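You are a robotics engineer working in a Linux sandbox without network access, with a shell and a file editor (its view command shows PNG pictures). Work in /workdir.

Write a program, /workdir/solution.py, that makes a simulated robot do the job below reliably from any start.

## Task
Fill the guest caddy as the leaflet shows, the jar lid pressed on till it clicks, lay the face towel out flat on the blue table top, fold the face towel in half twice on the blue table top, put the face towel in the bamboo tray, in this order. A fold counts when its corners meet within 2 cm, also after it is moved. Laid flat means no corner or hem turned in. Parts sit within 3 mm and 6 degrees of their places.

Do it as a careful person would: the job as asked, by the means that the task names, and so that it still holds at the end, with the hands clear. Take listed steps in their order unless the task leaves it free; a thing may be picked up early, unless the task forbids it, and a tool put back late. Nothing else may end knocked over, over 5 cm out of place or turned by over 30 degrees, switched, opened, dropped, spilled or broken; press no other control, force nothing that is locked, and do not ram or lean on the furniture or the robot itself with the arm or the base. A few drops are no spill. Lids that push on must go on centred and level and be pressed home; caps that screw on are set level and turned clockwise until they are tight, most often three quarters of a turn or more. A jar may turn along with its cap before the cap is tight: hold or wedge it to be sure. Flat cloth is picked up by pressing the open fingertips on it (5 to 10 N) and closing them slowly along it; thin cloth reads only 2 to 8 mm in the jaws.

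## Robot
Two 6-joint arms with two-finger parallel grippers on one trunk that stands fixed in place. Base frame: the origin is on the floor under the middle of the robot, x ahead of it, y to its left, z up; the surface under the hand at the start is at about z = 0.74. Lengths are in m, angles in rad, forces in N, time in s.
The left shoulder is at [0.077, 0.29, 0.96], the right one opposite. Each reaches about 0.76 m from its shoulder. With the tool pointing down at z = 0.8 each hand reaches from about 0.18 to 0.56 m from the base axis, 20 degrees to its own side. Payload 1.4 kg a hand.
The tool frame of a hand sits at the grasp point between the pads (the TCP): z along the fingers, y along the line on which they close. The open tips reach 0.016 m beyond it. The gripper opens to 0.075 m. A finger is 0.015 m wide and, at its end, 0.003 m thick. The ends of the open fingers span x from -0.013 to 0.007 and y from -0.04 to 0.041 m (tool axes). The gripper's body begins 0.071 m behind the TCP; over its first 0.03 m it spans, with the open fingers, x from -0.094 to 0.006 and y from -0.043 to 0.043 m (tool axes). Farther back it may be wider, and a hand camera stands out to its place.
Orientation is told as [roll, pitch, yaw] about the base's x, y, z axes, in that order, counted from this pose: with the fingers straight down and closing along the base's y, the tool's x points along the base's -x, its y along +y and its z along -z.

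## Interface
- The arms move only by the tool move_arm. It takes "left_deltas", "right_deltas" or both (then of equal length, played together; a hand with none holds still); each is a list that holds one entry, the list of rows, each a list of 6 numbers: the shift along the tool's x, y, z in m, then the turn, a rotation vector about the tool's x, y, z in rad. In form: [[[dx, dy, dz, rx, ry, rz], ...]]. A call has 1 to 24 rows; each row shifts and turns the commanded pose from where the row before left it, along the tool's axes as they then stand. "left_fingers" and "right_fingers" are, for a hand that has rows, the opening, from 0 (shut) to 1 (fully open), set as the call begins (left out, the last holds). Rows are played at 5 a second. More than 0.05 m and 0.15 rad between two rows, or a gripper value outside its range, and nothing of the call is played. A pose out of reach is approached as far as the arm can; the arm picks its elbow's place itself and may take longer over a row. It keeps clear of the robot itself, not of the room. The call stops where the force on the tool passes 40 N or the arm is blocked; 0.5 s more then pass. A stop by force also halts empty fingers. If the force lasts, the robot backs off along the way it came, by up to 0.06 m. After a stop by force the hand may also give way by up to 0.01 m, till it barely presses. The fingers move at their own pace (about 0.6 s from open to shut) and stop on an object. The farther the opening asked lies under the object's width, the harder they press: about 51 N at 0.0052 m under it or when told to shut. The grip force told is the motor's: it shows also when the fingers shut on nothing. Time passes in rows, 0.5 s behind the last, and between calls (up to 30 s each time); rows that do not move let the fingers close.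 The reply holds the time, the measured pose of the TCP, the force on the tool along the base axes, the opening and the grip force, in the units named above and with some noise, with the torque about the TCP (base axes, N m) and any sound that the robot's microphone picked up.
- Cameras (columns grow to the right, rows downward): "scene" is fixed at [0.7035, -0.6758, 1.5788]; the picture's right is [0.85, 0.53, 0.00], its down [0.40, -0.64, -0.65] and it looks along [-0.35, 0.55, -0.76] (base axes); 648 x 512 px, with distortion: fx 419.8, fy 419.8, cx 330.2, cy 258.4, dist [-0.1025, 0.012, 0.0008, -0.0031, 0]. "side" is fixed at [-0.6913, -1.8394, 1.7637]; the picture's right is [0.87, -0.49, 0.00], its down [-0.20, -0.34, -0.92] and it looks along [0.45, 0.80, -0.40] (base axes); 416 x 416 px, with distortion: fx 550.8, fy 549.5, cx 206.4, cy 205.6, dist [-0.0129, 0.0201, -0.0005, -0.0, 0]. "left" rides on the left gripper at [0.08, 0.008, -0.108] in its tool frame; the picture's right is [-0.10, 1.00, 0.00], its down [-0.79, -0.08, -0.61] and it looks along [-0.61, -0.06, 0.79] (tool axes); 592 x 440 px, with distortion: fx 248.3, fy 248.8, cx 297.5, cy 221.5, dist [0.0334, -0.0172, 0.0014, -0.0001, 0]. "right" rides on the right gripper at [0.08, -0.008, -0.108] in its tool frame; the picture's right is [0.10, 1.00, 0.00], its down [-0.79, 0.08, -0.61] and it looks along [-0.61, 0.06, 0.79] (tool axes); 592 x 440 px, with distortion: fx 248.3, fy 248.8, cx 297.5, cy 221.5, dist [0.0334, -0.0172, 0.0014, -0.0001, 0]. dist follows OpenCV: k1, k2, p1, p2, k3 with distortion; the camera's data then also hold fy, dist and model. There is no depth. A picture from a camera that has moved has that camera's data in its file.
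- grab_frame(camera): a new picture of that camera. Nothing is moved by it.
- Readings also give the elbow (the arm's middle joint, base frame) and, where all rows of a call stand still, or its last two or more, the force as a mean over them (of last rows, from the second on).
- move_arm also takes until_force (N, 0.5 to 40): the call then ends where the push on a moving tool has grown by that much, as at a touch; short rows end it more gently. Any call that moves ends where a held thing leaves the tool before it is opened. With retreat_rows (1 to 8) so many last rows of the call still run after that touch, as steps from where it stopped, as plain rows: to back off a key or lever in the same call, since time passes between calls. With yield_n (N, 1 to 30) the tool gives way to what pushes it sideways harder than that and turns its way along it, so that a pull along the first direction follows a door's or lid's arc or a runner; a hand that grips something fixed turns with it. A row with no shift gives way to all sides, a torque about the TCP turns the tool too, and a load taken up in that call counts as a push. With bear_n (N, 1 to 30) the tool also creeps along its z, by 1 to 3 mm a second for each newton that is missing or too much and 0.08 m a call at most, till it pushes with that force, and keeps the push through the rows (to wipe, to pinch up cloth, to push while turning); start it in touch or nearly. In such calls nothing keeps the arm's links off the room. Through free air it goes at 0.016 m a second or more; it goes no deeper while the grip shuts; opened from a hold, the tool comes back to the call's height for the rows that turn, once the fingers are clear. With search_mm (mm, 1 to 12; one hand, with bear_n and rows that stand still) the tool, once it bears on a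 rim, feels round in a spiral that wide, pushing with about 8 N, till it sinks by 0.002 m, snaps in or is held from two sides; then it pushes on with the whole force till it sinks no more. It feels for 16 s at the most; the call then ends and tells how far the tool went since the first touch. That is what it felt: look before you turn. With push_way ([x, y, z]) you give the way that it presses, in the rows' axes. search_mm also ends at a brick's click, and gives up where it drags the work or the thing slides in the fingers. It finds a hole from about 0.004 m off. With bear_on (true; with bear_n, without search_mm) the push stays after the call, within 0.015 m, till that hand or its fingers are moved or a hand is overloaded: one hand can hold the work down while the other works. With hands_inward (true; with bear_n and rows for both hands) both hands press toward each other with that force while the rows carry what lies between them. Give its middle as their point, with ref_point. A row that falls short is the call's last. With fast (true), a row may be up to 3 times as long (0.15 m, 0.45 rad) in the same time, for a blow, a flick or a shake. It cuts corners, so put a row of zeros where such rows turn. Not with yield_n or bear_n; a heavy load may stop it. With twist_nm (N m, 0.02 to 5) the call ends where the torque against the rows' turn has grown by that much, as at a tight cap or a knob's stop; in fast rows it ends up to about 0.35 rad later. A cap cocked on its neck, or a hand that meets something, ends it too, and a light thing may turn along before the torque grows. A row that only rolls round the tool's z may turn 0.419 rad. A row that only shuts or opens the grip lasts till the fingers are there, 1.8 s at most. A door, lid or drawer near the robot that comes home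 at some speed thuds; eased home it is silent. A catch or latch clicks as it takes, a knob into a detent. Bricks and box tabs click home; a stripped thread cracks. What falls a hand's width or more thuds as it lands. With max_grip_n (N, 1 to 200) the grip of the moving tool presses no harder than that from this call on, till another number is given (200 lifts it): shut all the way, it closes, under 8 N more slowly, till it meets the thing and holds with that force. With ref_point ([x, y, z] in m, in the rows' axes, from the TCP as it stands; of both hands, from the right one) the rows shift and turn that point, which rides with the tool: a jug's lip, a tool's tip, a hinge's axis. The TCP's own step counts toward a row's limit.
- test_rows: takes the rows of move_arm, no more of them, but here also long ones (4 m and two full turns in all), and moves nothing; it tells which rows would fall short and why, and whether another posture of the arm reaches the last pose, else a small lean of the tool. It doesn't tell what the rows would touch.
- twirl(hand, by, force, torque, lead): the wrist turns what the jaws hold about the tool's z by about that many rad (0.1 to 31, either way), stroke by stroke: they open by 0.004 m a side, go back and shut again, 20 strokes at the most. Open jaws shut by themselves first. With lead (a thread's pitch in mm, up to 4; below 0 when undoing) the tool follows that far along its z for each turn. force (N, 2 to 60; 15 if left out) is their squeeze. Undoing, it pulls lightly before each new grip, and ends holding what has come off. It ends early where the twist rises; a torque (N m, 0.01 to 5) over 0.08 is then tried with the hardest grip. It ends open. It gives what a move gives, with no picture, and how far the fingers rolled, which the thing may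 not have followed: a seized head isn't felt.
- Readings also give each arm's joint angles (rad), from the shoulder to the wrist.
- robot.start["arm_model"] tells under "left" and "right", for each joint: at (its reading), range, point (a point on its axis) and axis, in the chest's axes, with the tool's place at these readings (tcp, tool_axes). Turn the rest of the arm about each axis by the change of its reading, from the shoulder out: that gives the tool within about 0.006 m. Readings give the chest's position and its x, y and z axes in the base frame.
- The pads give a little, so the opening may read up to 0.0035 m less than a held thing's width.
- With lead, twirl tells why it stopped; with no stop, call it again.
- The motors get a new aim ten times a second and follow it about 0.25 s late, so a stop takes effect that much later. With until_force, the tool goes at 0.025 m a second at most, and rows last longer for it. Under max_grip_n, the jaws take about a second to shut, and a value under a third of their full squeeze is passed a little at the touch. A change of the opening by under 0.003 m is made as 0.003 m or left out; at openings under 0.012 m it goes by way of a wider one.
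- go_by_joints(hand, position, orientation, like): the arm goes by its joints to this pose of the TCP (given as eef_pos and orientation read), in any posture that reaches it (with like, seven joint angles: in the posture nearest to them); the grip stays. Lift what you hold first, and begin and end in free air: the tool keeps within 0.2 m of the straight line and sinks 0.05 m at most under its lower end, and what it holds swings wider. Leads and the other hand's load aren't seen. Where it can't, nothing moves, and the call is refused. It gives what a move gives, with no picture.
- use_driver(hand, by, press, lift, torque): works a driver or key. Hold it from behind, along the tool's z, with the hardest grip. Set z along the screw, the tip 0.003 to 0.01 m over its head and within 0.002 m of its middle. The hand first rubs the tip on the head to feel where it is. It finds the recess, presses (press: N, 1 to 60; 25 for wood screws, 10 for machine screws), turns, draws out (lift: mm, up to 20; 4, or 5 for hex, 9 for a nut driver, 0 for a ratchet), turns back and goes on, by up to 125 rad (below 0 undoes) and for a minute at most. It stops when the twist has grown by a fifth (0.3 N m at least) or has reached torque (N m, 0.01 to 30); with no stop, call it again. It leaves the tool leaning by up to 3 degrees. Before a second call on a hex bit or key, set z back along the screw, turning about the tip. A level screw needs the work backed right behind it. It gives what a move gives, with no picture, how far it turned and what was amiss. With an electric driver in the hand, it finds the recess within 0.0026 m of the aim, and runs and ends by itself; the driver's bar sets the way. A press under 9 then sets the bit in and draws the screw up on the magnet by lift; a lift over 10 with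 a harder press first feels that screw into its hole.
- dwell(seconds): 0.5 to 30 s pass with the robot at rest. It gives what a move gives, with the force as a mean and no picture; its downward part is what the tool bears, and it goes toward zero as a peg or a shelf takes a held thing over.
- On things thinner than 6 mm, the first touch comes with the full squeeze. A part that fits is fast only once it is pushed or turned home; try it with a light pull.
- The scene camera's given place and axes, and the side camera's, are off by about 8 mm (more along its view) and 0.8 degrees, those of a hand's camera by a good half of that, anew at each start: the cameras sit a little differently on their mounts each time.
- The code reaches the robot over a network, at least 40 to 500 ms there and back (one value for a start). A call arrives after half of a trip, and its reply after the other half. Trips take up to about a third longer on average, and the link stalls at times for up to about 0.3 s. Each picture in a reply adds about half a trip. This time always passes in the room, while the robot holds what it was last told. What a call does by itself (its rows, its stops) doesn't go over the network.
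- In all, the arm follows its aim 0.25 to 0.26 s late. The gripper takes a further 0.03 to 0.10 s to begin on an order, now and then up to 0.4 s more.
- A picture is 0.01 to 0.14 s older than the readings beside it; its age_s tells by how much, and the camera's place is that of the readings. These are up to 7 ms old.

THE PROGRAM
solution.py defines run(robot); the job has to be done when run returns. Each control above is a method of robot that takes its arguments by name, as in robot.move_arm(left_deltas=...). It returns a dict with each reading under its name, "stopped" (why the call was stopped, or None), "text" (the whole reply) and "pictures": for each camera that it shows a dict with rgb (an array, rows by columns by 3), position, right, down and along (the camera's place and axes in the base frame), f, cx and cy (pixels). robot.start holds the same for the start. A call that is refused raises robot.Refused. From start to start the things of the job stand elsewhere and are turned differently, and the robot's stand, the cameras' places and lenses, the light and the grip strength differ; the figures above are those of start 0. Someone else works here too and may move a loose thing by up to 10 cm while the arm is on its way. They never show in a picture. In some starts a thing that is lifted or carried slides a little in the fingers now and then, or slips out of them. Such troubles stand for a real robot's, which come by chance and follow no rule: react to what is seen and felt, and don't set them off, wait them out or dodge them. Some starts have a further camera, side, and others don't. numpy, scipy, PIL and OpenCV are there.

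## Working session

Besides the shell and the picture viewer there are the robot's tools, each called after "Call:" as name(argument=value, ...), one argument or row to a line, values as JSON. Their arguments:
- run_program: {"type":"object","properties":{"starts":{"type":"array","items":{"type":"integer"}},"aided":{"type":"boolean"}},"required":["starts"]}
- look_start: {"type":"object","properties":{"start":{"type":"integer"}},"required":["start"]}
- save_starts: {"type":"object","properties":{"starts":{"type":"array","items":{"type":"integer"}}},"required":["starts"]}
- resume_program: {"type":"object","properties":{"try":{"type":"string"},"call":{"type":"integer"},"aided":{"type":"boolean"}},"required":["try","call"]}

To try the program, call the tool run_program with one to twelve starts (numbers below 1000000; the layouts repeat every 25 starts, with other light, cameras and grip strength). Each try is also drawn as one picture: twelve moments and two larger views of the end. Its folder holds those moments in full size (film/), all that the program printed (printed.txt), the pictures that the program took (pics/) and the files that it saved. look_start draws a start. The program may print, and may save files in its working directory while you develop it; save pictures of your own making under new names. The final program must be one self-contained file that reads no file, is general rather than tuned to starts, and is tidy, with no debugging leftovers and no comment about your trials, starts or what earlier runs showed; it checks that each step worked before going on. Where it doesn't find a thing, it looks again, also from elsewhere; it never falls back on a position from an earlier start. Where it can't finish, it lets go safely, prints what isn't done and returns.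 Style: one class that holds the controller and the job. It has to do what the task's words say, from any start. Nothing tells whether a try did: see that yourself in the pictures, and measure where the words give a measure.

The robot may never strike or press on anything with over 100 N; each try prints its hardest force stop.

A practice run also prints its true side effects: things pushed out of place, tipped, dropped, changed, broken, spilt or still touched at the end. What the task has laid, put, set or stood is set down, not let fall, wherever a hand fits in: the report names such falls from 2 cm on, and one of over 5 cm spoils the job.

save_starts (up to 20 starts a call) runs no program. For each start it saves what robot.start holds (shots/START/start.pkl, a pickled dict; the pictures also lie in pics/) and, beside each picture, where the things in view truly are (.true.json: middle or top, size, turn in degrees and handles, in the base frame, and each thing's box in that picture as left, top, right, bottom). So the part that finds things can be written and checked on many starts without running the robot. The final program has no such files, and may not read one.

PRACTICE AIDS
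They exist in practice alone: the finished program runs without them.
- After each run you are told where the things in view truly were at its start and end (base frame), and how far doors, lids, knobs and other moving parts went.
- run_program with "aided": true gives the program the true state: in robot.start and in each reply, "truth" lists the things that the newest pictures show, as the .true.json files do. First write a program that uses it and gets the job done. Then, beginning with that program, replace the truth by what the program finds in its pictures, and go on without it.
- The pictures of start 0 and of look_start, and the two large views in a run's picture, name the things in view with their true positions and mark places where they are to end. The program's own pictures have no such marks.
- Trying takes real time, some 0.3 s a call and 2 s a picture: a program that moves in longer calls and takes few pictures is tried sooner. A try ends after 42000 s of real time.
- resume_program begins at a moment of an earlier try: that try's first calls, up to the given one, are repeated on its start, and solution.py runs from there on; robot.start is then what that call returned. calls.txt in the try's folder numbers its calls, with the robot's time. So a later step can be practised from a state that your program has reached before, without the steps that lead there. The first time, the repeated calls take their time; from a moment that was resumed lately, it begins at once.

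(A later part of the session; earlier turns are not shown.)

```bash
cd /workdir && cat src/00_head.py src/10_geom.py src/20_shapes.py src/50_core.py src/55_move.py
```

```text
"""Fills the guest caddy, then lays the face towel flat, folds it twice and puts it in the tray.

All poses are in the base frame.  The arms' readings and the cameras' mounts are a few degrees
off, so one Kalman filter learns their errors from the outlines of the caddy and the tray; each
grasp and each insertion is then aimed from a picture taken just before it.
"""
from itertools import permutations, product
from types import SimpleNamespace as Record

import cv2
import numpy as np
from scipy.ndimage import gaussian_filter1d, map_coordinates, maximum_filter1d
from scipy.spatial.distance import cdist
from scipy.spatial.transform import Rotation

TABLE = 0.74
SAFE = 0.885    # an empty hand with its TCP above this passes over all things
UP = np.array([0.0, 0.0, 1.0])
OPENING = 0.075
HANDS = ("left", "right")
SIDE = {"left": 1.0, "right": -1.0}
OTHER = {"left": "right", "right": "left"}


class Trouble(Exception):
    """A step that cannot be done as things stand."""


# ---------------------------------------------------------------------------- geometry

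DOWN = np.diag([-1.0, 1.0, -1.0])


def rot(vector):
    return cv2.Rodrigues(np.array(vector, float))[0]


def rotvec(matrix):
    return Rotation.from_matrix(matrix).as_rotvec()


def yawed(angle):
    return rot([0.0, 0.0, angle])


def tool_axes(yaw=0.0, pitch=0.0, roll=0.0):
    """Axes of a hand that faces the way of yaw and whose fingers lean ahead by pitch."""
    return yawed(yaw) @ rot([0.0, -pitch, 0.0]) @ rot([roll, 0.0, 0.0]) @ DOWN


def heading(vector):
    return float(np.arctan2(vector[1], vector[0]))


def wrap(angle, period=2 * np.pi):
    return (angle + period / 2) % period - period / 2


def norm(vector):
    return np.linalg.norm(vector, axis=-1)


def unit(vector):
    return vector / np.maximum(norm(vector), 1e-12)[..., None]


def skew(v):
    return np.array([[0.0, -v[2], v[1]], [v[2], 0.0, -v[0]], [-v[1], v[0], 0.0]])


def at(xy, z):
    return np.array([xy[0], xy[1], z], float)


def turned_left(xy):
    return np.stack([-xy[..., 1], xy[..., 0]], -1)


def ring(half_x, half_y, corner, z, count=32):
    """Points round a rectangle with rounded corners; a circle where all three sizes agree."""
    angles = (np.arange(count) + 0.5) * 2 * np.pi / count
    way = np.column_stack([np.cos(angles), np.sin(angles)])
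    xy = np.sign(way) * [half_x - corner, half_y - corner] + corner * way
    return np.column_stack([xy, np.full(count, z)])


def circle(radius, z):
    return ring(radius, radius, radius, z)


def resampled(points, step, closed=True):
    """Evenly spread points along a polyline, and its direction at each."""
    ends = np.roll(points, -1, 0) if closed else points[1:]
    starts = points[:len(ends)]
    lengths = norm(ends - starts)
    run = np.concatenate([[0.0], np.cumsum(lengths)])
    where = np.arange(step / 2, run[-1], step)
    i = np.searchsorted(run, where, side="right") - 1
    ways = unit(ends - starts)[i]
    return starts[i] + ways * (where - run[i])[:, None], ways


def chain(model, chest):
    """The arm's six joints as lines in the base frame."""
    used = [i for i, axis in enumerate(model["axis"]) if any(axis)]
    return Record(
        used=used, zero=np.array(model["at"])[used], limits=np.array(model["range"])[used],
        points=np.array(model["point"])[used] + chest, axes=unit(np.array(model["axis"])[used]),
        tcp=np.array(model["tcp"]) + chest, tool=rot(rotvec(np.array(model["tool_axes"]).T)))


def forward(arm, q):
    """TCP, tool axes, joint points and joint axes at the angles q."""
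    turn, shift = np.eye(3), np.zeros(3)
    points, axes = np.empty((6, 3)), np.empty((6, 3))
    for i in range(6):
        points[i], axes[i] = turn @ arm.points[i] + shift, turn @ arm.axes[i]
        turn = turn @ rot(arm.axes[i] * (q[i] - arm.zero[i]))
        shift = points[i] - turn @ arm.points[i]
    return turn @ arm.tcp + shift, turn @ arm.tool, points, axes


def jacobian(tcp, points, axes):
    """Turn and shift of the TCP (six rows) for each joint (six columns)."""
    return np.vstack([axes.T, np.cross(axes, tcp - points).T])


def inverse(arm, p, axes, q, margin=0.0):
    """Joint angles for a pose, starting from q, and by how much they miss it."""
    weight = np.array([0.3, 0.3, 0.3, 1.0, 1.0, 1.0])
    low, high = arm.limits[:, 0] + margin, arm.limits[:, 1] - margin
    miss = np.inf
    for _ in range(40):
        tcp, tool, points, lines = forward(arm, q)
        error = weight * np.concatenate([cv2.Rodrigues(axes @ tool.T)[0].ravel(), p - tcp])
        before, miss = miss, norm(error)
        if miss < 5e-5 or abs(before - miss) < 1e-3 * miss:
            break
        slope = weight[:, None] * jacobian(tcp, points, lines)
        step = np.linalg.solve(slope.T @ slope + 1e-4 * np.eye(6), slope.T @ error)
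        q = np.clip(q + step * min(1.0, 0.5 / np.abs(step).max()), low, high)
    return q, miss


def reach(arm, p, axes, margin=0.0):
    """Like inverse, from the arm's usual posture turned towards the pose."""
    swing = heading(p - arm.points[0]) - heading(arm.tcp - arm.points[0])
    q = arm.zero.copy()
    q[0] += swing * arm.axes[0, 2]
    q[5] = wrap(q[5] + (heading(axes[:, 1]) - heading(arm.tool[:, 1]) - swing) * arm.axes[5, 2])
    return inverse(arm, p, axes, q, margin)


# ---------------------------------------------------------------------------- the things

# Colours as log(red / green) and log(blue / green), counted from the table's, with their spread.
COLOURS = {
    "table": (0.0, 0.0, 0.075, 0.075), "white": (0.125, -0.16, 0.09, 0.11),
    "wood": (0.3, -0.53, 0.17, 0.24), "towel": (0.32, -1.15, 0.25, 0.33),
    "pink": (0.45, -0.04, 0.19, 0.16), "purple": (0.38, 0.38, 0.22, 0.22),
    "teal": (-0.65, -0.09, 0.42, 0.17), "green": (-0.28, -0.54, 0.22, 0.27),
}


def shape(colours, bodies, size, lines=(), period=None):
    """A thing as convex bodies (their corners), with edges that are bright on their left side.

    size is half its length along x and y, and its height; period is the least turn that
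    leaves it looking the same, or None for a round thing.
    """
    edges = [resampled(line, 0.004) for line in lines] or [(np.empty((0, 3)), np.empty((0, 3)))]
    return Record(colours=colours, bodies=[np.vstack(body) for body in bodies], period=period,
                  size=np.array(size), edges=np.vstack([e[0] for e in edges]),
                  ways=np.vstack([e[1] for e in edges]))


# Where each part belongs: along the caddy's y, and the height of its foot over the table.
SEATS = {"dish": (-0.0315, 0.008), "soap": (-0.0315, 0.022), "jar": (0.0335, 0.008),
         "lid": (0.0335, 0.050), "bottle": (-0.0945, 0.008), "mug": (0.0935, 0.008)}
RECESSES = {"dish": (0.0367, 0.0267, 0.0005), "jar": (0.0226,) * 3, "bottle": (0.0167,) * 3,
            "mug": (0.0247,) * 3}
SHAPES = {
    "caddy": shape(["wood"], [[ring(0.048, 0.13, 0.0, z, 4) for z in (0.0, 0.022)]],
                   (0.048, 0.13, 0.022), period=2 * np.pi,
                   lines=[ring(0.048, 0.13, 0.0, 0.022, 4)]
                   + [ring(*size, 0.0205)[::-1] + [0, SEATS[part][0], 0]
                      for part, size in RECESSES.items()]),
    "tray": shape(["wood"], [[ring(0.105, 0.105, 0.011, z) for z in (0.0, 0.022)]],
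                  (0.105, 0.105, 0.022), period=np.pi / 2,
                  lines=[ring(0.105, 0.105, 0.011, 0.022), ring(0.1, 0.1, 0.007, 0.022)[::-1]]),
    "dish": shape(["white"], [[ring(0.036, 0.026, 0.003, z, 16) for z in (0.001, 0.0255)]],
                  (0.036, 0.026, 0.026), period=np.pi),
    "soap": shape(["pink"], [[ring(0.028 - d, 0.0185 - d, 0.005 - d, z, 16) for d, z in
                              ((0.003, 0.0), (0.0, 0.004), (0.0, 0.018), (0.003, 0.022))]],
                  (0.028, 0.0185, 0.022), period=np.pi),
    "jar": shape(["white"], [[circle(0.0218, 0.001), circle(0.0218, 0.043)],
                             [circle(0.0195, 0.043), circle(0.0195, 0.054)]],
                 (0.022, 0.022, 0.054)),
    "lid": shape(["purple"], [[circle(0.023, 0.0), circle(0.023, 0.015)]], (0.023, 0.023, 0.015)),
    "bottle": shape(["green", "white"], [[circle(0.0158, 0.0), circle(0.0158, 0.066)],
                                         [circle(0.01, 0.07), circle(0.01, 0.089)]],
                    (0.016, 0.016, 0.089)),
    "mug": shape(["teal"], [[circle(0.024, 0.0), circle(0.027, 0.085)]], (0.027, 0.027, 0.085)),
}


def hold(name, height, width, depth, bed=("caddy",), force=25.0):
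    """How a part is held: the height of the fingers' ends over its foot and its width there;
    how deep it goes into its seat, and what the fingers may come near to there."""
    return Record(height=height, width=width, depth=depth, bed=bed, force=force,
                  rise=SHAPES[name].size[2] - height + 0.03)


HOLDS = {"dish": hold("dish", 0.016, 0.052, 0.014),
         "soap": hold("soap", 0.011, 0.037, 0.012, ("caddy", "dish")),
         "jar": hold("jar", 0.028, 0.044, 0.014),
         "lid": hold("lid", 0.004, 0.046, 0.012, ("jar",)),
         "bottle": hold("bottle", 0.042, 0.032, 0.014),
         "mug": hold("mug", 0.064, 0.053, 0.014)}

# The open finger on the side of +y as its camera sees it: up the back, over the tip, down the pad.
FINGER_LINE = np.array([
    [0.006, 0.0523, -0.0289], [0.006, 0.0478, -0.0189], [0.006, 0.0444, -0.0089],
    [0.006, 0.0428, 0.0011], [0.007, 0.0401, 0.0111], [0.0072, 0.0375, 0.0111],
    [-0.007, 0.0375, 0.0111], [-0.0146, 0.0375, 0.0031], [-0.0275, 0.0376, -0.0149]])


def on_table(x, y):
    return 0.12 < x < 0.85 and -0.8 < y < 0.7


# ---------------------------------------------------------------------------- the controller

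# What the filter holds.  For each arm: the lasting and the passing errors of its joint readings,
# the turn and shift of its camera on the mount, and the shift of the whole arm.  Then x, y and
# yaw of the caddy and of the tray.
LASTING = {"left": np.arange(0, 6), "right": np.arange(21, 27)}
PASSING = {"left": np.arange(6, 12), "right": np.arange(27, 33)}
MOUNT = {"left": np.arange(12, 18), "right": np.arange(33, 39)}
SHIFT = {"left": np.arange(18, 21), "right": np.arange(39, 42)}
LANDMARK = {"caddy": np.arange(42, 45), "tray": np.arange(45, 48)}
PASSING_SPREAD = np.array([0.0015, 0.002, 0.002, 0.002, 0.002, 0.003])

STIFFNESS = np.array([80.0, 80.0, 80.0, 40.0, 10.0, 10.0])   # of the joints, N m per rad
LAG = np.array([0.005, 0.012, 0.008, 0.008, 0.006, 0.006])   # of a joint behind its aim, rad

# Where the hands look from at first: x, y, yaw and pitch.
LOOKOUTS = {
    "left": [(0.38, 0.26, 0.0, 0.25), (0.37, 0.42, 1.2, 0.0), (0.36, 0.2, -1.1, 0.0),
             (0.27, 0.44, 0.1, 0.0)],
    "right": [(0.29, -0.36, 0.0, 0.05), (0.39, -0.42, -0.9, 0.0), (0.38, -0.34, 0.9, 0.0),
              (0.39, -0.08, 0.8, 0.25)]}
PITCHES = (0.0, 0.15, 0.3, 0.45, 0.6, 0.7, -0.2, -0.4)


class GuestCaddyJob:
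    """The robot's controller, and the job in terms of it."""

    def __init__(self, robot):
        self.robot, self.reading = robot, robot.start
        chest = np.array(robot.start["chest position"])
        self.arms = {hand: chain(robot.start["arm_model"][hand], chest) for hand in HANDS}
        self.aims = {hand: self.angles(hand) for hand in HANDS}
        self.adrift = set()
        self.last_seen = dict(self.aims)
        self.mean, self.spread = np.zeros(48), np.zeros((48, 48))
        self.cameras, self.table = {}, {}
        for hand in HANDS:
            self.reset(LASTING[hand], [0.02, 0.02, 0.025, 0.05, 0.05, 0.05])
            self.reset(SHIFT[hand], [0.003] * 3)
            # The readings put the TCP within millimetres, so the two errors largely cancel there.
            tcp, _, *joints = forward(self.arms[hand], self.aims[hand])
            tie = np.eye(len(self.mean))
            tie[np.ix_(SHIFT[hand], LASTING[hand])] = -jacobian(tcp, *joints)[3:]
            self.spread = tie @ self.spread @ tie.T
            self.reset(PASSING[hand], PASSING_SPREAD)
            self.reset(MOUNT[hand], [0.008] * 3 + [0.005] * 3)
            view = make_view(robot.start["pictures"][hand])
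            p, axes = self.read_pose(hand)
            self.cameras[hand] = ((view.place - p) @ axes, view.axes @ axes)
            self.table[hand] = np.array([130.0, 145.0, 160.0])
        self.fingers_seen = set()
        self.things = {}
        self.held = {}
        self.table_front = self.leaflet = self.cloth = self.heap = None

    # ------------------------------------------------------------------------ where the arms are

    def read_pose(self, hand):
        turn = Rotation.from_euler("xyz", self.reading[hand + "_orientation"])
        return np.array(self.reading[hand + "_eef_pos"]), turn.as_matrix() @ DOWN

    def angles(self, hand, pose=None):
        """The joint angles that go with a pose as it is read, by default the present one."""
        arm = self.arms[hand]
        near = np.array(self.reading[hand + "_joint angles"])[arm.used]
        return inverse(arm, *(pose or self.read_pose(hand)), near, margin=-0.1)[0]

    def true_arm(self, hand):
        """The chain that turns the angles read into the true pose."""
        arm, shift = self.arms[hand], self.mean[SHIFT[hand]]
        zero = arm.zero - self.mean[LASTING[hand]] - self.mean[PASSING[hand]]
        return Record(**{**vars(arm), "zero": zero, "points": arm.points + shift,
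                         "tcp": arm.tcp + shift})

    def pose(self, hand):
        """The TCP and the tool's axes as they truly are."""
        return forward(self.true_arm(hand), self.angles(hand))[:2]

    def reset(self, entries, spread, mean=0.0):
        self.spread[entries, :] = self.spread[:, entries] = 0.0
        self.spread[entries, entries] = np.square(spread)
        self.mean[entries] = mean

    def learn(self, slope, before, fit):
        """Takes a fit into the filter; before is the covariance that the fit began with."""
        gain = self.spread @ slope.T @ np.linalg.inv(before)
        self.mean += gain @ fit.twist
        self.spread -= gain @ (before - fit.spread) @ gain.T
        self.spread = (self.spread + self.spread.T) / 2
        for name, entries in LANDMARK.items():
            if name in self.things:
                x, y, yaw = self.mean[entries]
                self.things[name] = Record(p=np.array([x, y, TABLE]), axes=yawed(yaw))

    def place_camera(self, view):
        """Gives a hand's view the place that its camera truly had, as far as that is known."""
        view.tcp, view.tool, *view.joints = forward(self.true_arm(view.hand), view.angles)
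        (place, axes), mount = self.cameras[view.hand], self.mean[MOUNT[view.hand]]
        view.place = view.tcp + view.tool @ (place + mount[3:])
        view.axes = axes @ rot(mount[:3]).T @ view.tool.T

    def view_slope(self, view, p, rides=False):
        """How the filter's entries turn and shift a thing at p in the view."""
        slope, hand = np.zeros((6, len(self.mean))), view.hand
        slope[:3, MOUNT[hand][:3]] = slope[3:, MOUNT[hand][3:]] = -view.tool
        slope[3:, MOUNT[hand][:3]] = skew(p - view.place) @ view.tool
        if not rides:
            slope[:, LASTING[hand]] = slope[:, PASSING[hand]] = -jacobian(p, *view.joints)
            slope[3:, SHIFT[hand]] = -np.eye(3)
        return slope

    # ------------------------------------------------------------------------ looking

    def look(self, hand):
        """A new picture from a hand, with all that it tells of the arm's errors taken in."""
        view = make_view(self.robot.grab_frame(camera=hand)["pictures"][hand])
        place, axes = self.cameras[hand]
        tool = view.axes.T @ axes
        view.hand, view.angles = hand, self.angles(hand, (view.place - tool @ place, tool))
        kept = np.exp(-np.abs(view.angles - self.last_seen[hand]).max() / 0.3)
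        entries = PASSING[hand]
        self.mean[entries] *= kept
        self.spread[entries, :] *= kept
        self.spread[:, entries] *= kept
        self.spread[entries, entries] += (1.05 - kept ** 2) * PASSING_SPREAD ** 2
        self.last_seen[hand] = view.angles
        self.place_camera(view)
        colour = table_colour(view)
        self.table[hand] = self.table[hand] if colour is None else colour
        balance(view, self.table[hand])
        if hand not in self.fingers_seen and self.reading[hand + "_opening"] > 0.074:
            self.see_fingers(view)
        view.own = hand_mask(view, self.reading[hand + "_opening"])
        view.landmarks = [name for name in LANDMARK if self.see_landmark(view, name)]
        return view

    def see_fingers(self, view):
        slope = self.view_slope(view, view.tcp, rides=True)
        before = slope @ self.spread @ slope.T + np.diag([0.004] * 3 + [0.0005] * 3) ** 2
        fit = fit_fingers(view, view.tcp, view.tool, before)
        if fit.share > 0.8:
            self.learn(slope, before, fit)
            self.place_camera(view)
            self.fingers_seen.add(view.hand)

    def covered(self, view, *but):
        """Mask of what hides other things in the view: the robot and the parts."""
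        things = [(name, thing.p, thing.axes) for name, thing in self.things.items()
                  if name in SEATS and name not in but and name not in self.held]
        for name, grip in self.held.items():
            if name not in but and grip.hand == view.hand:
                things.append((name, view.tcp + view.tool @ grip.p, view.tool @ grip.axes))
        return hidden_by(view, things)

    def see_landmark(self, view, name):
        """Fits the caddy or the tray where it is known to be; failing that, wherever it shows."""
        hidden, entries = self.covered(view), LANDMARK[name]
        mask = colour_mask(view, SHAPES[name].colours)
        if name in self.things:
            thing = self.things[name]
            if overlap(view, name, mask, hidden, thing.p, thing.axes)[1] < 0.3:
                return False
            self.spread[entries, entries] += np.square([0.0002, 0.0002, 0.001])
            found = locate(view, name, [self.mean[entries]], hidden)
            if found and self.fit_landmark(view, name, hidden, found):
                return True
        found = locate(view, name, blob_seeds(view, name, hidden, on_table), hidden)
        if found is None or found.score < 0.45:
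            return False
        saved = self.mean.copy(), self.spread.copy(), dict(self.things)
        yaw = wrap(heading(found.axes[:, 0]), min(SHAPES[name].period, np.pi))
        for half_turn in (0.0, np.pi)[:1 + (name == "caddy")]:
            found.axes = yawed(yaw + half_turn)
            self.reset(entries, [0.1, 0.1, 0.3], [*found.p[:2], yaw + half_turn])
            self.things[name] = found
            if self.fit_landmark(view, name, hidden, found, least=130):
                return True
        self.mean, self.spread, self.things = saved
        return False

    def fit_landmark(self, view, name, hidden, start, least=50):
        thing = self.things[name]
        slope = self.view_slope(view, thing.p)
        slope[[3, 4, 2], LANDMARK[name]] = 1.0
        before = slope @ self.spread @ slope.T + np.diag([0.001] * 3 + [0.0002] * 3) ** 2
        fit = fit_thing(view, name, thing.p, thing.axes, before, hidden, start)
        surprise = fit.twist @ np.linalg.solve(before, fit.twist)
        if fit.share < 0.6 or fit.count < least or surprise > 60:
            return False
        self.learn(slope, before, fit)
        self.place_camera(view)
        return True

    # ------------------------------------------------------------------------ moving

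    def play(self, aims, fingers=None, **options):
        """Takes the hands' aims through lists of joint angles, one row each; tells of a stop."""
        aims = {hand: np.array([self.aims[hand], *angles]) for hand, angles in aims.items()}
        while True:
            rows = {hand: self.rows(hand, angles) for hand, angles in aims.items()}
            long = np.any([(norm(r[:, :3]) > 0.048) | (norm(r[:, 3:]) > 0.145)
                           for r in rows.values()], 0)
            if not long.any():
                break
            i = np.flatnonzero(long)
            aims = {hand: np.insert(q, i + 1, (q[i] + q[i + 1]) / 2, 0) for hand, q in aims.items()}
        for hand, opening in (fingers or {}).items():
            options[hand + "_fingers"] = float(np.clip(opening / OPENING, 0.0, 1.0))
        for first in range(0, len(long), 24):
            for hand in aims:
                options[hand + "_deltas"] = [rows[hand][first:first + 24].tolist()]
            self.reading = self.robot.move_arm(**options)
            stop = self.reading["stopped"] or next(
                (key for key in self.reading if "out of reach" in key), None)
            for hand in aims:
                self.aims[hand] = aims[hand][:first + 25][-1]
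                if stop or "bear_n" in options:
                    self.aims[hand] = self.angles(hand)
                    self.adrift.add(hand)
            if stop:
                break
        return stop

    def rows(self, hand, angles):
        poses = [forward(self.arms[hand], q)[:2] for q in angles]
        return np.array([[*(p2 - p1) @ axes1, *rotvec(axes1.T @ axes2)]
                         for (p1, axes1), (p2, axes2) in zip(poses, poses[1:])])

    def force(self, hand):
        return np.array(self.reading.get(hand + "_mean force", self.reading[hand + "_wrist_force"]))

    def route(self, hand, poses, counts):
        """Joint angles along even arcs round the shoulder through true poses, in so many steps."""
        arm, angles = self.true_arm(hand), [self.angles(hand)]
        for (p, axes), count in zip(poses, counts):
            begin, (end, miss) = angles[-1], reach(arm, p, axes, 0.02)
            if miss > 0.004:
                raise Trouble(f"the {hand} hand cannot reach {np.round(p, 3)}")
            here, there = (forward(arm, q)[0] - arm.points[0] for q in (begin, end))
            swing = wrap(heading(there) - heading(here))
            for share in np.arange(1, count + 1) / count:
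                q = begin + share * (end - begin)
                offset = yawed(share * swing) @ (here + share * (there @ yawed(swing) - here))
                angles.append(inverse(arm, arm.points[0] + offset, forward(arm, q)[1], q, 0.02)[0])
        return np.array(angles)

    def routes(self, paths, step):
        """Routes of equal length for hands that move together."""
        counts = []
        for hand, poses in paths.items():
            stops = [self.pose(hand), *poses]
            counts.append([max(1.0, norm(p2 - p1) / step, norm(rotvec(axes2 @ axes1.T)) / 0.12)
                           for (p1, axes1), (p2, axes2) in zip(stops, stops[1:])])
        counts = np.ceil(np.max(counts, 0) - 1e-3).astype(int)
        return {hand: self.route(hand, poses, counts) for hand, poses in paths.items()}

    def move(self, paths, step=0.035, press=0.0, rest=0, **options):
        """Moves hands through their lists of true poses, ahead of the joints' friction.

        With press they then push down with that force; rest adds rows that stand still.
        """
        routes, aims = self.routes(paths, step), {}
        for hand, angles in routes.items():
            lag, aims[hand] = np.clip(self.aims[hand] - angles[0], -LAG, LAG), []
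            for before, q in zip(angles, angles[1:]):
                lag = np.clip(lag + 4 * (q - before), -LAG, LAG)
                aims[hand].append(q + lag)
            if press:
                push = self.give(hand, angles[-1], -press * UP)
                aims[hand] += [aims[hand][-1] + push * share for share in (0.34, 0.67, 1.0)]
            aims[hand] += aims[hand][-1:] * rest
        stop = self.play(aims, **options)
        if not stop and not press and "bear_n" not in options:
            # After a stop the robot's aim is only roughly known; a free move shows where it is.
            for hand in self.adrift & set(paths):
                self.aims[hand] = self.aims[hand] + self.angles(hand) - routes[hand][-1]
            self.adrift -= set(paths)
        return stop

    def give(self, hand, q, force):
        """How far the aim has to lie beyond the joints for the tool to push with a force."""
        tcp, _, *joints = forward(self.arms[hand], q)
        return force @ jacobian(tcp, *joints)[3:] / STIFFNESS

    def settle(self, hand, pose, within=0.001, tries=3):
        """Nudges a free hand till its readings put it at the pose."""
        for _ in range(tries):
            p, axes = self.pose(hand)
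            if norm((pose[0] - p) * [1, 1, 0.5]) < within and norm(rotvec(pose[1] @ axes.T)) < 0.02:
                break
            q = self.angles(hand)
            wanted = inverse(self.true_arm(hand), *pose, q)[0]
            self.play({hand: [self.aims[hand] + wanted - q]})

    def go(self, hand, *poses, opening=None, **options):
        fingers = None if opening is None else {hand: opening}
        return self.move({hand: poses}, fingers=fingers, **options)

    def grip(self, openings, rows=3, **options):
        """Opens or shuts fingers while the hands stand still."""
        return self.play({hand: [self.aims[hand]] * rows for hand in openings}, openings, **options)
```

```bash
cd /workdir && cat src/35_cloth.py src/37_body.py; cat dev/harness.py
```

```text
# ---------------------------------------------------------------------------- cloth

TOWEL = 0.295           # length of a hem
CLOTH = TABLE + 0.004   # level of a single layer
PINCH = 0.042           # opening of the fingers as they come down on cloth
INSET = 0.017           # how far inside a corner they come down
BITE = 0.017            # how much cloth the inner finger draws in as they shut across an edge
DRAG = 0.045            # how far the towel is dragged as it is laid, which unrolls its far hem
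# Turns of a hand from the way that leads into a corner, each with its cost.  The surest grip
# shuts across one of the corner's edges.
TWISTS = {0.8: 0.0, -0.8: 0.0, 2.35: 0.1, -2.35: 0.1, 0.0: 0.4, np.pi: 0.4, 1.57: 0.5, -1.57: 0.5}
PLAN = np.moveaxis(np.mgrid[0.08:0.9:0.001, -0.7:0.5:0.001], 0, -1)


def plan_map(views, images, z):
    """The views' images laid on the level z and blended, and where any view shows that level."""
    coarse = np.dstack([PLAN[2::5, 2::5], np.full_like(PLAN[2::5, 2::5, 0], z)])
    total, weight = np.zeros((2,) + PLAN.shape[:2], np.float32)
    for view, image in zip(views, images):
        pixels, far = (cv2.resize(values.astype(np.float32), PLAN.shape[1::-1])
                       for values in (project(view, coarse), norm(coarse - view.place)))
        shown = 1 - cv2.dilate(view.own, np.ones((7, 7), np.uint8)).astype(np.float32)
        shown[:2] = shown[-2:] = shown[:, :2] = shown[:, -2:] = 0.0
        trust = sample(shown, pixels) / far ** 8
        total += trust * sample(image.astype(np.float32), pixels)
        weight += trust
    return total / np.maximum(weight, 1e-6), weight > 0


def straight_edge(before, after):
    """The ends of the longest straight line at which one map gives way to the other along x."""
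    change = cv2.blur(np.roll(before, 5, 0) * np.roll(after, -5, 0), (3, 5))[:, ::4]
    points = PLAN[:, ::4][(change > 0.4) & (change == maximum_filter1d(change, 15, 0))]
    best = points[:0]
    for yaw in np.arange(-0.6, 0.6, 0.01):
        across = points @ yawed(yaw)[:2, 0]
        counts, limits = np.histogram(across, np.arange(-0.3, 1.2, 0.004))
        mine = points[np.abs(across - limits[np.argmax(counts[1:] + counts[:-1]) + 1]) < 0.005]
        best = max(best, mine, key=len)
    if len(best) < 25:
        return None
    middle, way = line_through(best[np.argsort(best[:, 1])])
    return middle + np.percentile((best - middle) @ way, [2, 98])[:, None] * way


def cloth_outline(views, z=CLOTH):
    """The towel's outline on the table, anticlockwise and a point a millimetre, or None.

    It holds what all views agree on, which leaves out cloth that only stands in the line of
    sight.  seen tells for each point whether the views show what lies beyond it.
    """
    share, known = np.ones(PLAN.shape[:2], np.float32), np.zeros(PLAN.shape[:2], bool)
    for view in views:
        near = cv2.dilate(colour_mask(view, ["towel"]), np.ones((5, 5), np.uint8)) > 0.5
        yellow, shown = plan_map([view], [np.clip(-view.blue / 0.9, 0, 1) * near], z)
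        share, known = np.where(shown, np.minimum(share, yellow), share), known | shown
    mask = cv2.GaussianBlur(share * known, (0, 0), 1.0) > 0.5
    mask = cv2.morphologyEx(mask.astype(np.uint8), cv2.MORPH_OPEN, np.ones((3, 3), np.uint8))
    contours = cv2.findContours(mask, cv2.RETR_EXTERNAL, cv2.CHAIN_APPROX_NONE)[0]
    contour = max(contours, key=cv2.contourArea, default=None)
    if contour is None or cv2.contourArea(contour) < 1500:
        return None
    points = PLAN[0, 0] + 0.001 * gaussian_filter1d(contour[:, 0, ::-1].astype(float), 1.5, axis=0,
                                                    mode="wrap")
    area = cv2.contourArea(points.astype(np.float32), oriented=True)
    points = resampled(points if area > 0 else points[::-1], 0.001)[0]
    known = cv2.erode(known.astype(np.uint8), np.ones((9, 9), np.uint8))
    i, j = np.round((points - PLAN[0, 0]) / 0.001).astype(int).T
    return Record(points=points, seen=known[i, j] > 0, area=abs(area), middle=points.mean(0))


def line_through(points):
    """A point on the line that fits the points best, and its way from the first to the last."""
    middle = points.mean(0)
    way = np.linalg.svd(points - middle, full_matrices=False)[2][0]
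    return middle, way * np.sign(way @ (points[-1] - points[0]))


def crossing(line, other):
    (p, way), (q, other_way) = line, other
    normal = turned_left(other_way)
    return p + way * ((q - p) @ normal) / (way @ normal)


def bends(cloth, arm=18):
    """How far the outline turns to the left at each point, judged over arm millimetres."""
    ahead = np.roll(cloth.points, -arm, 0) - cloth.points
    behind = cloth.points - np.roll(cloth.points, arm, 0)
    return np.arctan2((turned_left(behind) * ahead).sum(1), (behind * ahead).sum(1))


def cloth_corners(cloth):
    """The outline's sharp corners in their order, each with the way that leads into the cloth
    and a doubt that it is a true corner which lies flat and alone."""
    turn, wide, corners = bends(cloth), bends(cloth, 45), []
    for i in np.flatnonzero((turn > 0.7) & (turn == maximum_filter1d(turn, 31, mode="wrap"))):
        around = np.arange(i - 30, i + 31) % len(turn)
        if cloth.seen[around[18:-18]].all():
            points = cloth.points[around]
            inward = unit(unit(points[0] - points[30]) + unit(points[-1] - points[30]))
            doubt = 2 * max(0.0, 1.2 - turn[i], turn[i] - 2.0) + 2 * max(0.0, 1.3 - wide[i])
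            corners.append(Record(index=i, xy=points[30], inward=inward, doubt=doubt))
    return corners


def hems(cloth):
    """Pairs of corners that may be the ends of a hem, in the outline's order, the likeliest first."""
    corners, turn, found = cloth_corners(cloth), bends(cloth), []
    for a, b in permutations(corners, 2):
        between = np.arange(a.index, a.index + (b.index - a.index) % len(turn)) % len(turn)
        inner, short = turn[between[20:-20]], TOWEL - 0.001 * len(between)
        if abs(short) < 0.07:
            doubt = (a.doubt + b.doubt + abs(short) / 0.025
                     + 2 * max(0.0, inner.max() - 0.6) + 3 * max(0.0, -inner.min() - 0.3))
            found.append(Record(ends=(a, b), doubt=doubt))
    return sorted(found, key=lambda hem: hem.doubt)


def near_corner(view, corner):
    """The corner as a near view shows it."""
    cloth = cloth_outline([view])
    if cloth is not None:
        other = min(cloth_corners(cloth), key=lambda c: norm(c.xy - corner.xy), default=None)
        if other and norm(other.xy - corner.xy) < 0.035:
            return other.xy
        if norm(cloth.points - corner.xy).min() < 0.012:
            return corner.xy
    raise Trouble("the towel is not where it was seen")


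def quadrangle(cloth):
    """The four straight sides that fit the outline: their corners in order, and for each corner
    how far the cloth stays away from it; misfit is how far the outline strays from the sides."""
    points = cloth.points
    corners = cv2.boxPoints(cv2.minAreaRect((points * 1000).astype(np.float32))) / 1000.0
    corners = corners[np.argsort([heading(corner - cloth.middle) for corner in corners])]
    for _ in range(3):
        ways = np.roll(corners, -1, 0) - corners
        along = ((points[:, None] - corners) * ways).sum(-1) / norm(ways) ** 2
        off = np.abs(((points[:, None] - corners) * turned_left(unit(ways))).sum(-1))
        sides = []
        for i in range(4):
            mine = (off.argmin(1) == i) & (np.abs(along[:, i] - 0.5) < 0.42) & cloth.seen
            if mine.sum() < 30:
                return None
            sides.append(line_through(points[mine]))
        corners = np.array([crossing(sides[i - 1], sides[i]) for i in range(4)])
    corners = np.roll(corners, -np.argmin(corners @ [1.0, -1.0]), 0)
    return Record(corners=corners, sides=norm(np.roll(corners, -1, 0) - corners),
                  missing=norm(points[:, None] - corners).min(0),
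                  misfit=off.min(1)[cloth.seen].max())


def corners_of(points):
    """The corners of a rectangle, each with the way that halves its angle."""
    inward = unit(unit(np.roll(points, 1, 0) - points) + unit(np.roll(points, -1, 0) - points))
    return [Record(xy=xy, inward=way) for xy, way in zip(points, inward)]


def flat_corners(cloth):
    """The towel's corners, from near left by way of near right, if it lies flat; else None."""
    shape = quadrangle(cloth)
    if (shape is None or shape.sides.min() < TOWEL - 0.012 or shape.missing.max() > 0.014
            or shape.misfit > 0.012):
        return None
    return shape.corners


def swung(first, last, shares):
    """The two ends of a hem on their way from one place to another, at shares of that way."""
    (a, b), (c, d), shares = np.array(first)[:, :2], np.array(last)[:, :2], np.array(shares)
    angles = heading(b - a) + shares * wrap(heading(d - c) - heading(b - a))
    lengths = norm(b - a) + shares * (norm(d - c) - norm(b - a))
    half = (lengths / 2 * np.array([np.cos(angles), np.sin(angles)])).T
    middles = (a + b + np.outer(shares, c + d - a - b)) / 2
    return middles - half, middles + half


def arc(first, last, height):
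    shares = np.linspace(0.0, 1.0, 25)
    return first + np.outer(shares, last - first) + np.outer(np.sin(np.pi * shares), height * UP)


# ---------------------------------------------------------------------------- keeping clear

TIP = np.array([0.001, 0.0, 0.016])   # middle of the fingers' ends, in the tool frame
PAD = np.array([-0.002, 0.0, 0.016])  # where the pads take a part, at their ends


def block(x, y, z, step=0.018):
    """Points all over a box, given by its ranges."""
    lines = [np.linspace(low, high, int((high - low) / step) + 2) for low, high in (x, y, z)]
    return np.array(list(product(*lines)))


HAND_BODY = np.vstack([
    block((-0.094, 0.007), (-0.046, 0.046), (-0.1, -0.06)),
    block((-0.076, -0.012), (-0.032, 0.032), (-0.22, -0.1), 0.03),
    block((-0.022, 0.022), (-0.03, 0.03), (-0.025, 0.0), 0.015) @ rot([0.0, 0.66, 0.0])
    + [0.08, 0.0, -0.108],
    block((0.0, 0.055), (-0.012, 0.012), (-0.145, -0.115))])
# Cuts through a finger: z, how far its front stands out along -x, and its thickness.
FINGER_CUTS = [(0.016, 0.006, 0.003), (0.008, 0.014, 0.0045), (-0.004, 0.026, 0.007),
               (-0.014, 0.037, 0.011), (-0.024, 0.048, 0.015), (-0.035, 0.062, 0.025),
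               (-0.045, 0.075, 0.035), (-0.06, 0.094, 0.035)]
FINGER = np.vstack([block((-front, 0.008), (0.0, thick), (z, z), 0.01)
                    for z, front, thick in FINGER_CUTS])


def hand_points(p, axes, opening):
    finger = FINGER + [0.0, opening / 2, 0.0]
    return np.vstack([HAND_BODY, finger, finger * [1, -1, 1]]) @ axes.T + p


def hand_mask(view, opening):
    """Where the view's own hand hides the room."""
    canvas, level = np.zeros_like(view.dark), FINGER[:, 2]
    pieces = [FINGER[(level <= low[0]) & (level >= high[0])] + [0.0, opening / 2, 0.0]
              for low, high in zip(FINGER_CUTS, FINGER_CUTS[1:])]
    draw_bodies(canvas, view, pieces + [piece * [1, -1, 1] for piece in pieces]
                + [block((-0.094, 0.007), (-0.075, 0.075), (-0.1, -0.06), 0.2)],
                view.tcp, view.tool)
    thick = cv2.morphologyEx(view.dark, cv2.MORPH_OPEN, np.ones((25, 25), np.uint8))
    thick[:len(thick) // 2] = 0
    return (cv2.dilate(canvas, np.ones((13, 13), np.uint8)) & view.dark
            | cv2.erode(canvas, np.ones((9, 9), np.uint8)) | thick)


def solid(p, axes, size, corner=0.0):
    """A box with rounded upright edges; p is the middle of its foot, size as for a shape."""
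    return Record(middle=p + axes[:, 2] * size[2] / 2, axes=axes, corner=corner,
                  half=np.array([size[0] - corner, size[1] - corner, size[2] / 2]))


def solid_of(name, thing):
    size = SHAPES[name].size
    return solid(thing.p, thing.axes, size, 0.0 if SHAPES[name].period else size[0])


def gaps(points, solids):
    """The least distance from the points to each of the solids; below zero inside it."""
    least = []
    for box in solids:
        out = np.abs((points - box.middle) @ box.axes) - box.half
        aside = norm(np.maximum(out[:, :2], 0)) + np.minimum(out[:, :2].max(1), 0) - box.corner
        out = np.column_stack([aside, out[:, 2]])
        least.append((norm(np.maximum(out, 0)) + np.minimum(out.max(1), 0)).min())
    return np.array(least or [np.inf])


def body_gap(arm, q, opening):
    """The gap between a hand and the robot's stand, its trunk and its own upper arm."""
    p, axes, joints, _ = forward(arm, q)
    upper = resampled(np.vstack([joints[0] - 0.05 * UP, joints[:3]]), 0.02, closed=False)[0]
    return min(cdist(HAND_BODY @ axes.T + p, upper).min() - 0.055,
               gaps(hand_points(p, axes, opening), [STAND, TRUNK]).min())


def arms_gap(arms, angles, opening):
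    """The gap between the two arms at these joint angles."""
    balls = []
    for hand in HANDS:
        p, axes, joints, _ = forward(arms[hand], angles[hand])
        links, points = resampled(joints[1:], 0.025, closed=False)[0], hand_points(p, axes, opening)
        balls.append((np.vstack([links, points]),
                      np.repeat([0.057, 0.01], [len(links), len(points)])))
    (left, left_radii), (right, right_radii) = balls
    return (cdist(left, right) - left_radii[:, None] - right_radii).min()


STAND = solid(np.array([0.0, 0.0, 0.77]), np.eye(3), (0.166, 0.465, 0.102))
TRUNK = solid(np.array([0.0, 0.0, 0.81]), np.eye(3), (0.065, 0.065, 0.8))


def leaflet_solid(ends, table):
    """The leaflet, which leans back from a lower edge of which this much was seen.  It may go on
    from either end, to its full width or as far as the map does not show bare table."""
    length, way = norm(ends[1] - ends[0]), unit(ends[1] - ends[0])
    more = np.arange(0.0, max(0.42 - length, 0.0) + 0.005, 0.005)[:, None]
    for i, outward in enumerate((-way, way)):
        x, y = ((ends[i] + more * outward - 0.02 * turned_left(way) - PLAN[0, 0]) / 0.001).T
        bare = map_coordinates(cv2.blur(table, (15, 15)), [x, y], order=0) > 0.6
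        ends[i] += more[np.argmax(bare) if bare.any() else -1] * outward
    axes = yawed(heading(way) - np.pi / 2) @ rot([0.0, 0.63, 0.0])
    return solid(at(ends.mean(0), TABLE) + 0.03 * axes[:, 0], axes,
                 (0.03, norm(ends[1] - ends[0]) / 2 + 0.005, 0.33))


def tip_at(xy, z, axes):
    """The pose that puts the fingers' ends at a place."""
    return at(xy, z) - axes @ TIP, axes


def raised(pose, height):
    return pose[0] + height * UP, pose[1]


def attitude(first, last, share):
    """Yaw and pitch of a hand part of the way from one spot to another."""
    return first.yaw + share * (last.yaw - first.yaw), first.pitch + share * (last.pitch - first.pitch)


def plan_cost(plan):
    return sum(option.cost for option in plan.values())


# ============================================================================ DEV HARNESS
import pickle, time, traceback, inspect
np.set_printoptions(precision=3, suppress=True, linewidth=200)
_LOG = open('log.txt', 'w')
_T = [0.0, 0]; EXTRA = {}
def log(*a):
    print('[%d %.0f]' % (_T[1], _T[0]), *a, file=_LOG, flush=True)
class Tap:
    def __init__(s, robot):
        s.r = robot; s.start = robot.start; s.Refused = robot.Refused; s.calls = []; s.truth = robot.start.get('truth')
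    def __getattr__(s, name):
        f = getattr(s.r, name)
        def call(**kw):
            t0 = time.process_time()
            r = f(**kw)
            _T[1] += 1; _T[0] = r.get('time_s', _T[0])
            if r.get('truth'): s.truth = r['truth']
            rr = dict(r)
            if r.get('pictures'):
                rr['pictures'] = {c: {**p, 'rgb': cv2.imencode('.png', np.ascontiguousarray(p['rgb']))[1]} for c, p in r['pictures'].items()}
            s.calls.append((name, kw, rr))
            if r.get('stopped'): log('STOP', r['stopped'])
            for line in r['text'].split('\n'):
                if 'heard' in line or 'first touch' in line or 'out of reach' in line: log('TEXT', line[:300])
            return r
        return call
    def thing(s, name):
        return next((t for t in s.truth or [] if t['name'] == name), None)
def tapped(main):
    def run(robot):
        tap = Tap(robot)
        try:
            main(tap)
        except Exception:
            log(traceback.format_exc()); print(traceback.format_exc()[-600:])
        pickle.dump(dict(start=robot.start, calls=tap.calls, **EXTRA), open('log.pkl', 'wb'))
    return run
```

Call:
resume_program(
  try="015_start1",
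  call=121,
  aided=true,
)

```text
start 1: the program ran to its end; ended at 251 s after 21 calls; force stops 0; side effects: none; picture: runs/016_start1/film.png
truly, at the start (base frame, m): tooth mug middle [0.414, 0.314, 0.782], turned -97.0 degrees; balm jar middle [0.301, 0.327, 0.767], turned -106.0 degrees; soap dish middle [0.385, 0.088, 0.753], turned -152.0 degrees; lotion bottle middle [0.445, 0.168, 0.784], turned -90.0 degrees; guest soap middle [0.39, 0.394, 0.751], turned -112.0 degrees; jar lid middle [0.341, 0.194, 0.747], turned -49.0 degrees; face towel middle [0.511, -0.2, 0.762], its own corners [[0.58, -0.107, 0.743], [0.553, -0.245, 0.743], [0.546, -0.296, 0.744], [0.394, -0.121, 0.749]], 31% lying open; blue table top top [0.63, -0.12, 0.74], turned -90.0 degrees; bamboo tray top [0.455, -0.47, 0.745], turned -90.0 degrees; guest caddy middle [0.53, 0.19, 0.751], turned -90.0 degrees; bamboo tray middle [0.455, -0.47, 0.751], turned -90.0 degrees
truly, at the end (base frame, m): tooth mug middle [0.414, 0.314, 0.782], turned -97.0 degrees; balm jar middle [0.301, 0.327, 0.767], turned -106.0 degrees; soap dish middle [0.385, 0.088, 0.753], turned -152.0 degrees; lotion bottle middle [0.445, 0.168, 0.784], turned -90.0 degrees; guest soap middle [0.39, 0.394, 0.751], turned -112.0 degrees; jar lid middle [0.341, 0.194, 0.747], turned -49.0 degrees; face towel middle [0.491, -0.142, 0.747], its own corners [[0.556, 0.006, 0.743], [0.564, -0.288, 0.743], [0.51, -0.286, 0.775], [0.496, -0.002, 0.762]], 50% lying open; blue table top top [0.63, -0.12, 0.74], turned -90.0 degrees; bamboo tray top [0.455, -0.47, 0.745], turned -90.0 degrees; bamboo tray middle [0.455, -0.47, 0.751], turned -90.0 degrees; guest caddy middle [0.53, 0.19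, 0.751], turned -90.0 degrees
```

```bash
cd /workdir && cat runs/016_start1/log.txt | cut -c1-330; ls runs/016_start1 runs/016_start1/pics; cat dev/pics.py dev/t_sc.py
```

```text
[122 0] flat [[577, 4, 743], [577, -293, 743], [291, -284, 743], [287, 0, 743]] open 1.0 near [290, 286, 284, 284] wide 412 [74.9, 74.5] []
[124 227] near left [287, -11] [0, -11]
[125 227] near right [287, -287] [-4, -3]
[128 233] grip [(0.0027, 60.0), (0.0035, 50.4)]
[130 234] pinch jaws [2.7, 3.5] {'left': (3, 19.5), 'right': (2, 12.9)}
[132 239] near left [555, 3] [-22, -1]
[133 239] near right [560, -292] [-17, 1]
[135 241] held [[553, 8, 743], [564, -288, 743], [522, -281, 771], [512, -3, 768]] open 0.5 near [42, 43, 43, 42] wide 296 [2.7, 3.5] [[517, -20, 763], [521, -274, 763]]
[136 243] grip [(0.0296, 0.1), (0.0304, 0.0)]
[138 246] free [[556, 6, 743], [564, -288, 743], [510, -286, 775], [496, -2, 761]] open 0.5 near [61, 54, 54, 61] wide 296 [29.6, 30.4] []
runs/016_start1:
calls.txt
film
film.png
log.pkl
log.txt
pics
printed.txt
solution.py
states.pkl

runs/016_start1/pics:
149_scene.json
149_scene.png
151_left.json
151_left.png
152_right.json
152_right.png
158_scene.json
158_scene.png
160_left.json
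160_left.png
161_right.json
161_right.png
163_scene.json
163_scene.png
166_scene.json
166_scene.png
167_left.json
167_left.png
168_right.json
168_right.png
170_left.json
170_left.png
# usage: pics.py run cols scale crop(x0,y0,x1,y1 or -) call numbers (my own count) or run:number
from lib import *
r,cols,sc,crop=sys.argv[1:5]; crop=None if crop=='-' else [int(x) for x in crop.split(',')]
ims=[];labs=[];C={}
for n in sys.argv[5:]:
    rr,n=(n.split(':') if ':' in n else (r,n))
    if rr not in C: C[rr]=run_log(rr)['calls']
    n=int(n); n=n-1 if n>0 else n
    for c,p in C[rr][n][2]['pictures'].items(): ims.append(bgr(p)); labs.append(f'{rr} {n+1} {c}')
montage(ims,int(cols),'view/a.png',float(sc),crop,labs)
# t_sc.py cols size RUN_start:call ... : crops of the last scene (or cam) picture at or before a call, centred on the towel, with true corners
from lib import *
cols,size=int(sys.argv[1]),int(sys.argv[2]); ims=[];labs=[];C={}
for a in sys.argv[3:]:
    r,n,cam=(a.split(':')+['scene'])[:3]; r=r.replace('_','_start')
    if r not in C: C[r]=run_log(r)['calls']
    rr=next(x[2] for x in C[r][int(n)-1::-1] if x[0]=='grab_frame' and x[1]['camera']==cam); v=make_view(rr['pictures'][cam]); t=towel_truth(rr)
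    px=project(v,np.array(t['own_corners'])); m=(px.max(0)+px.min(0))/2; s=size/(np.ptp(px,axis=0).max()*1.25+50)
    M=np.array([[s,0,size/2-s*m[0]],[0,s,size/2-s*m[1]]]); o=cv2.warpAffine(bgr(rr['pictures'][cam]),M,(size,size),flags=cv2.INTER_CUBIC)
    for i,p in enumerate(px*s+M[:,2]): dots(o,p,1,(0,0,255),2); cv2.putText(o,str(i),tuple((p+4).astype(int).tolist()),0,.5,(0,0,255),1)
    ims.append(o); labs.append(a)
montage(ims,cols,'view/a.png',1.0,None,labs)
```

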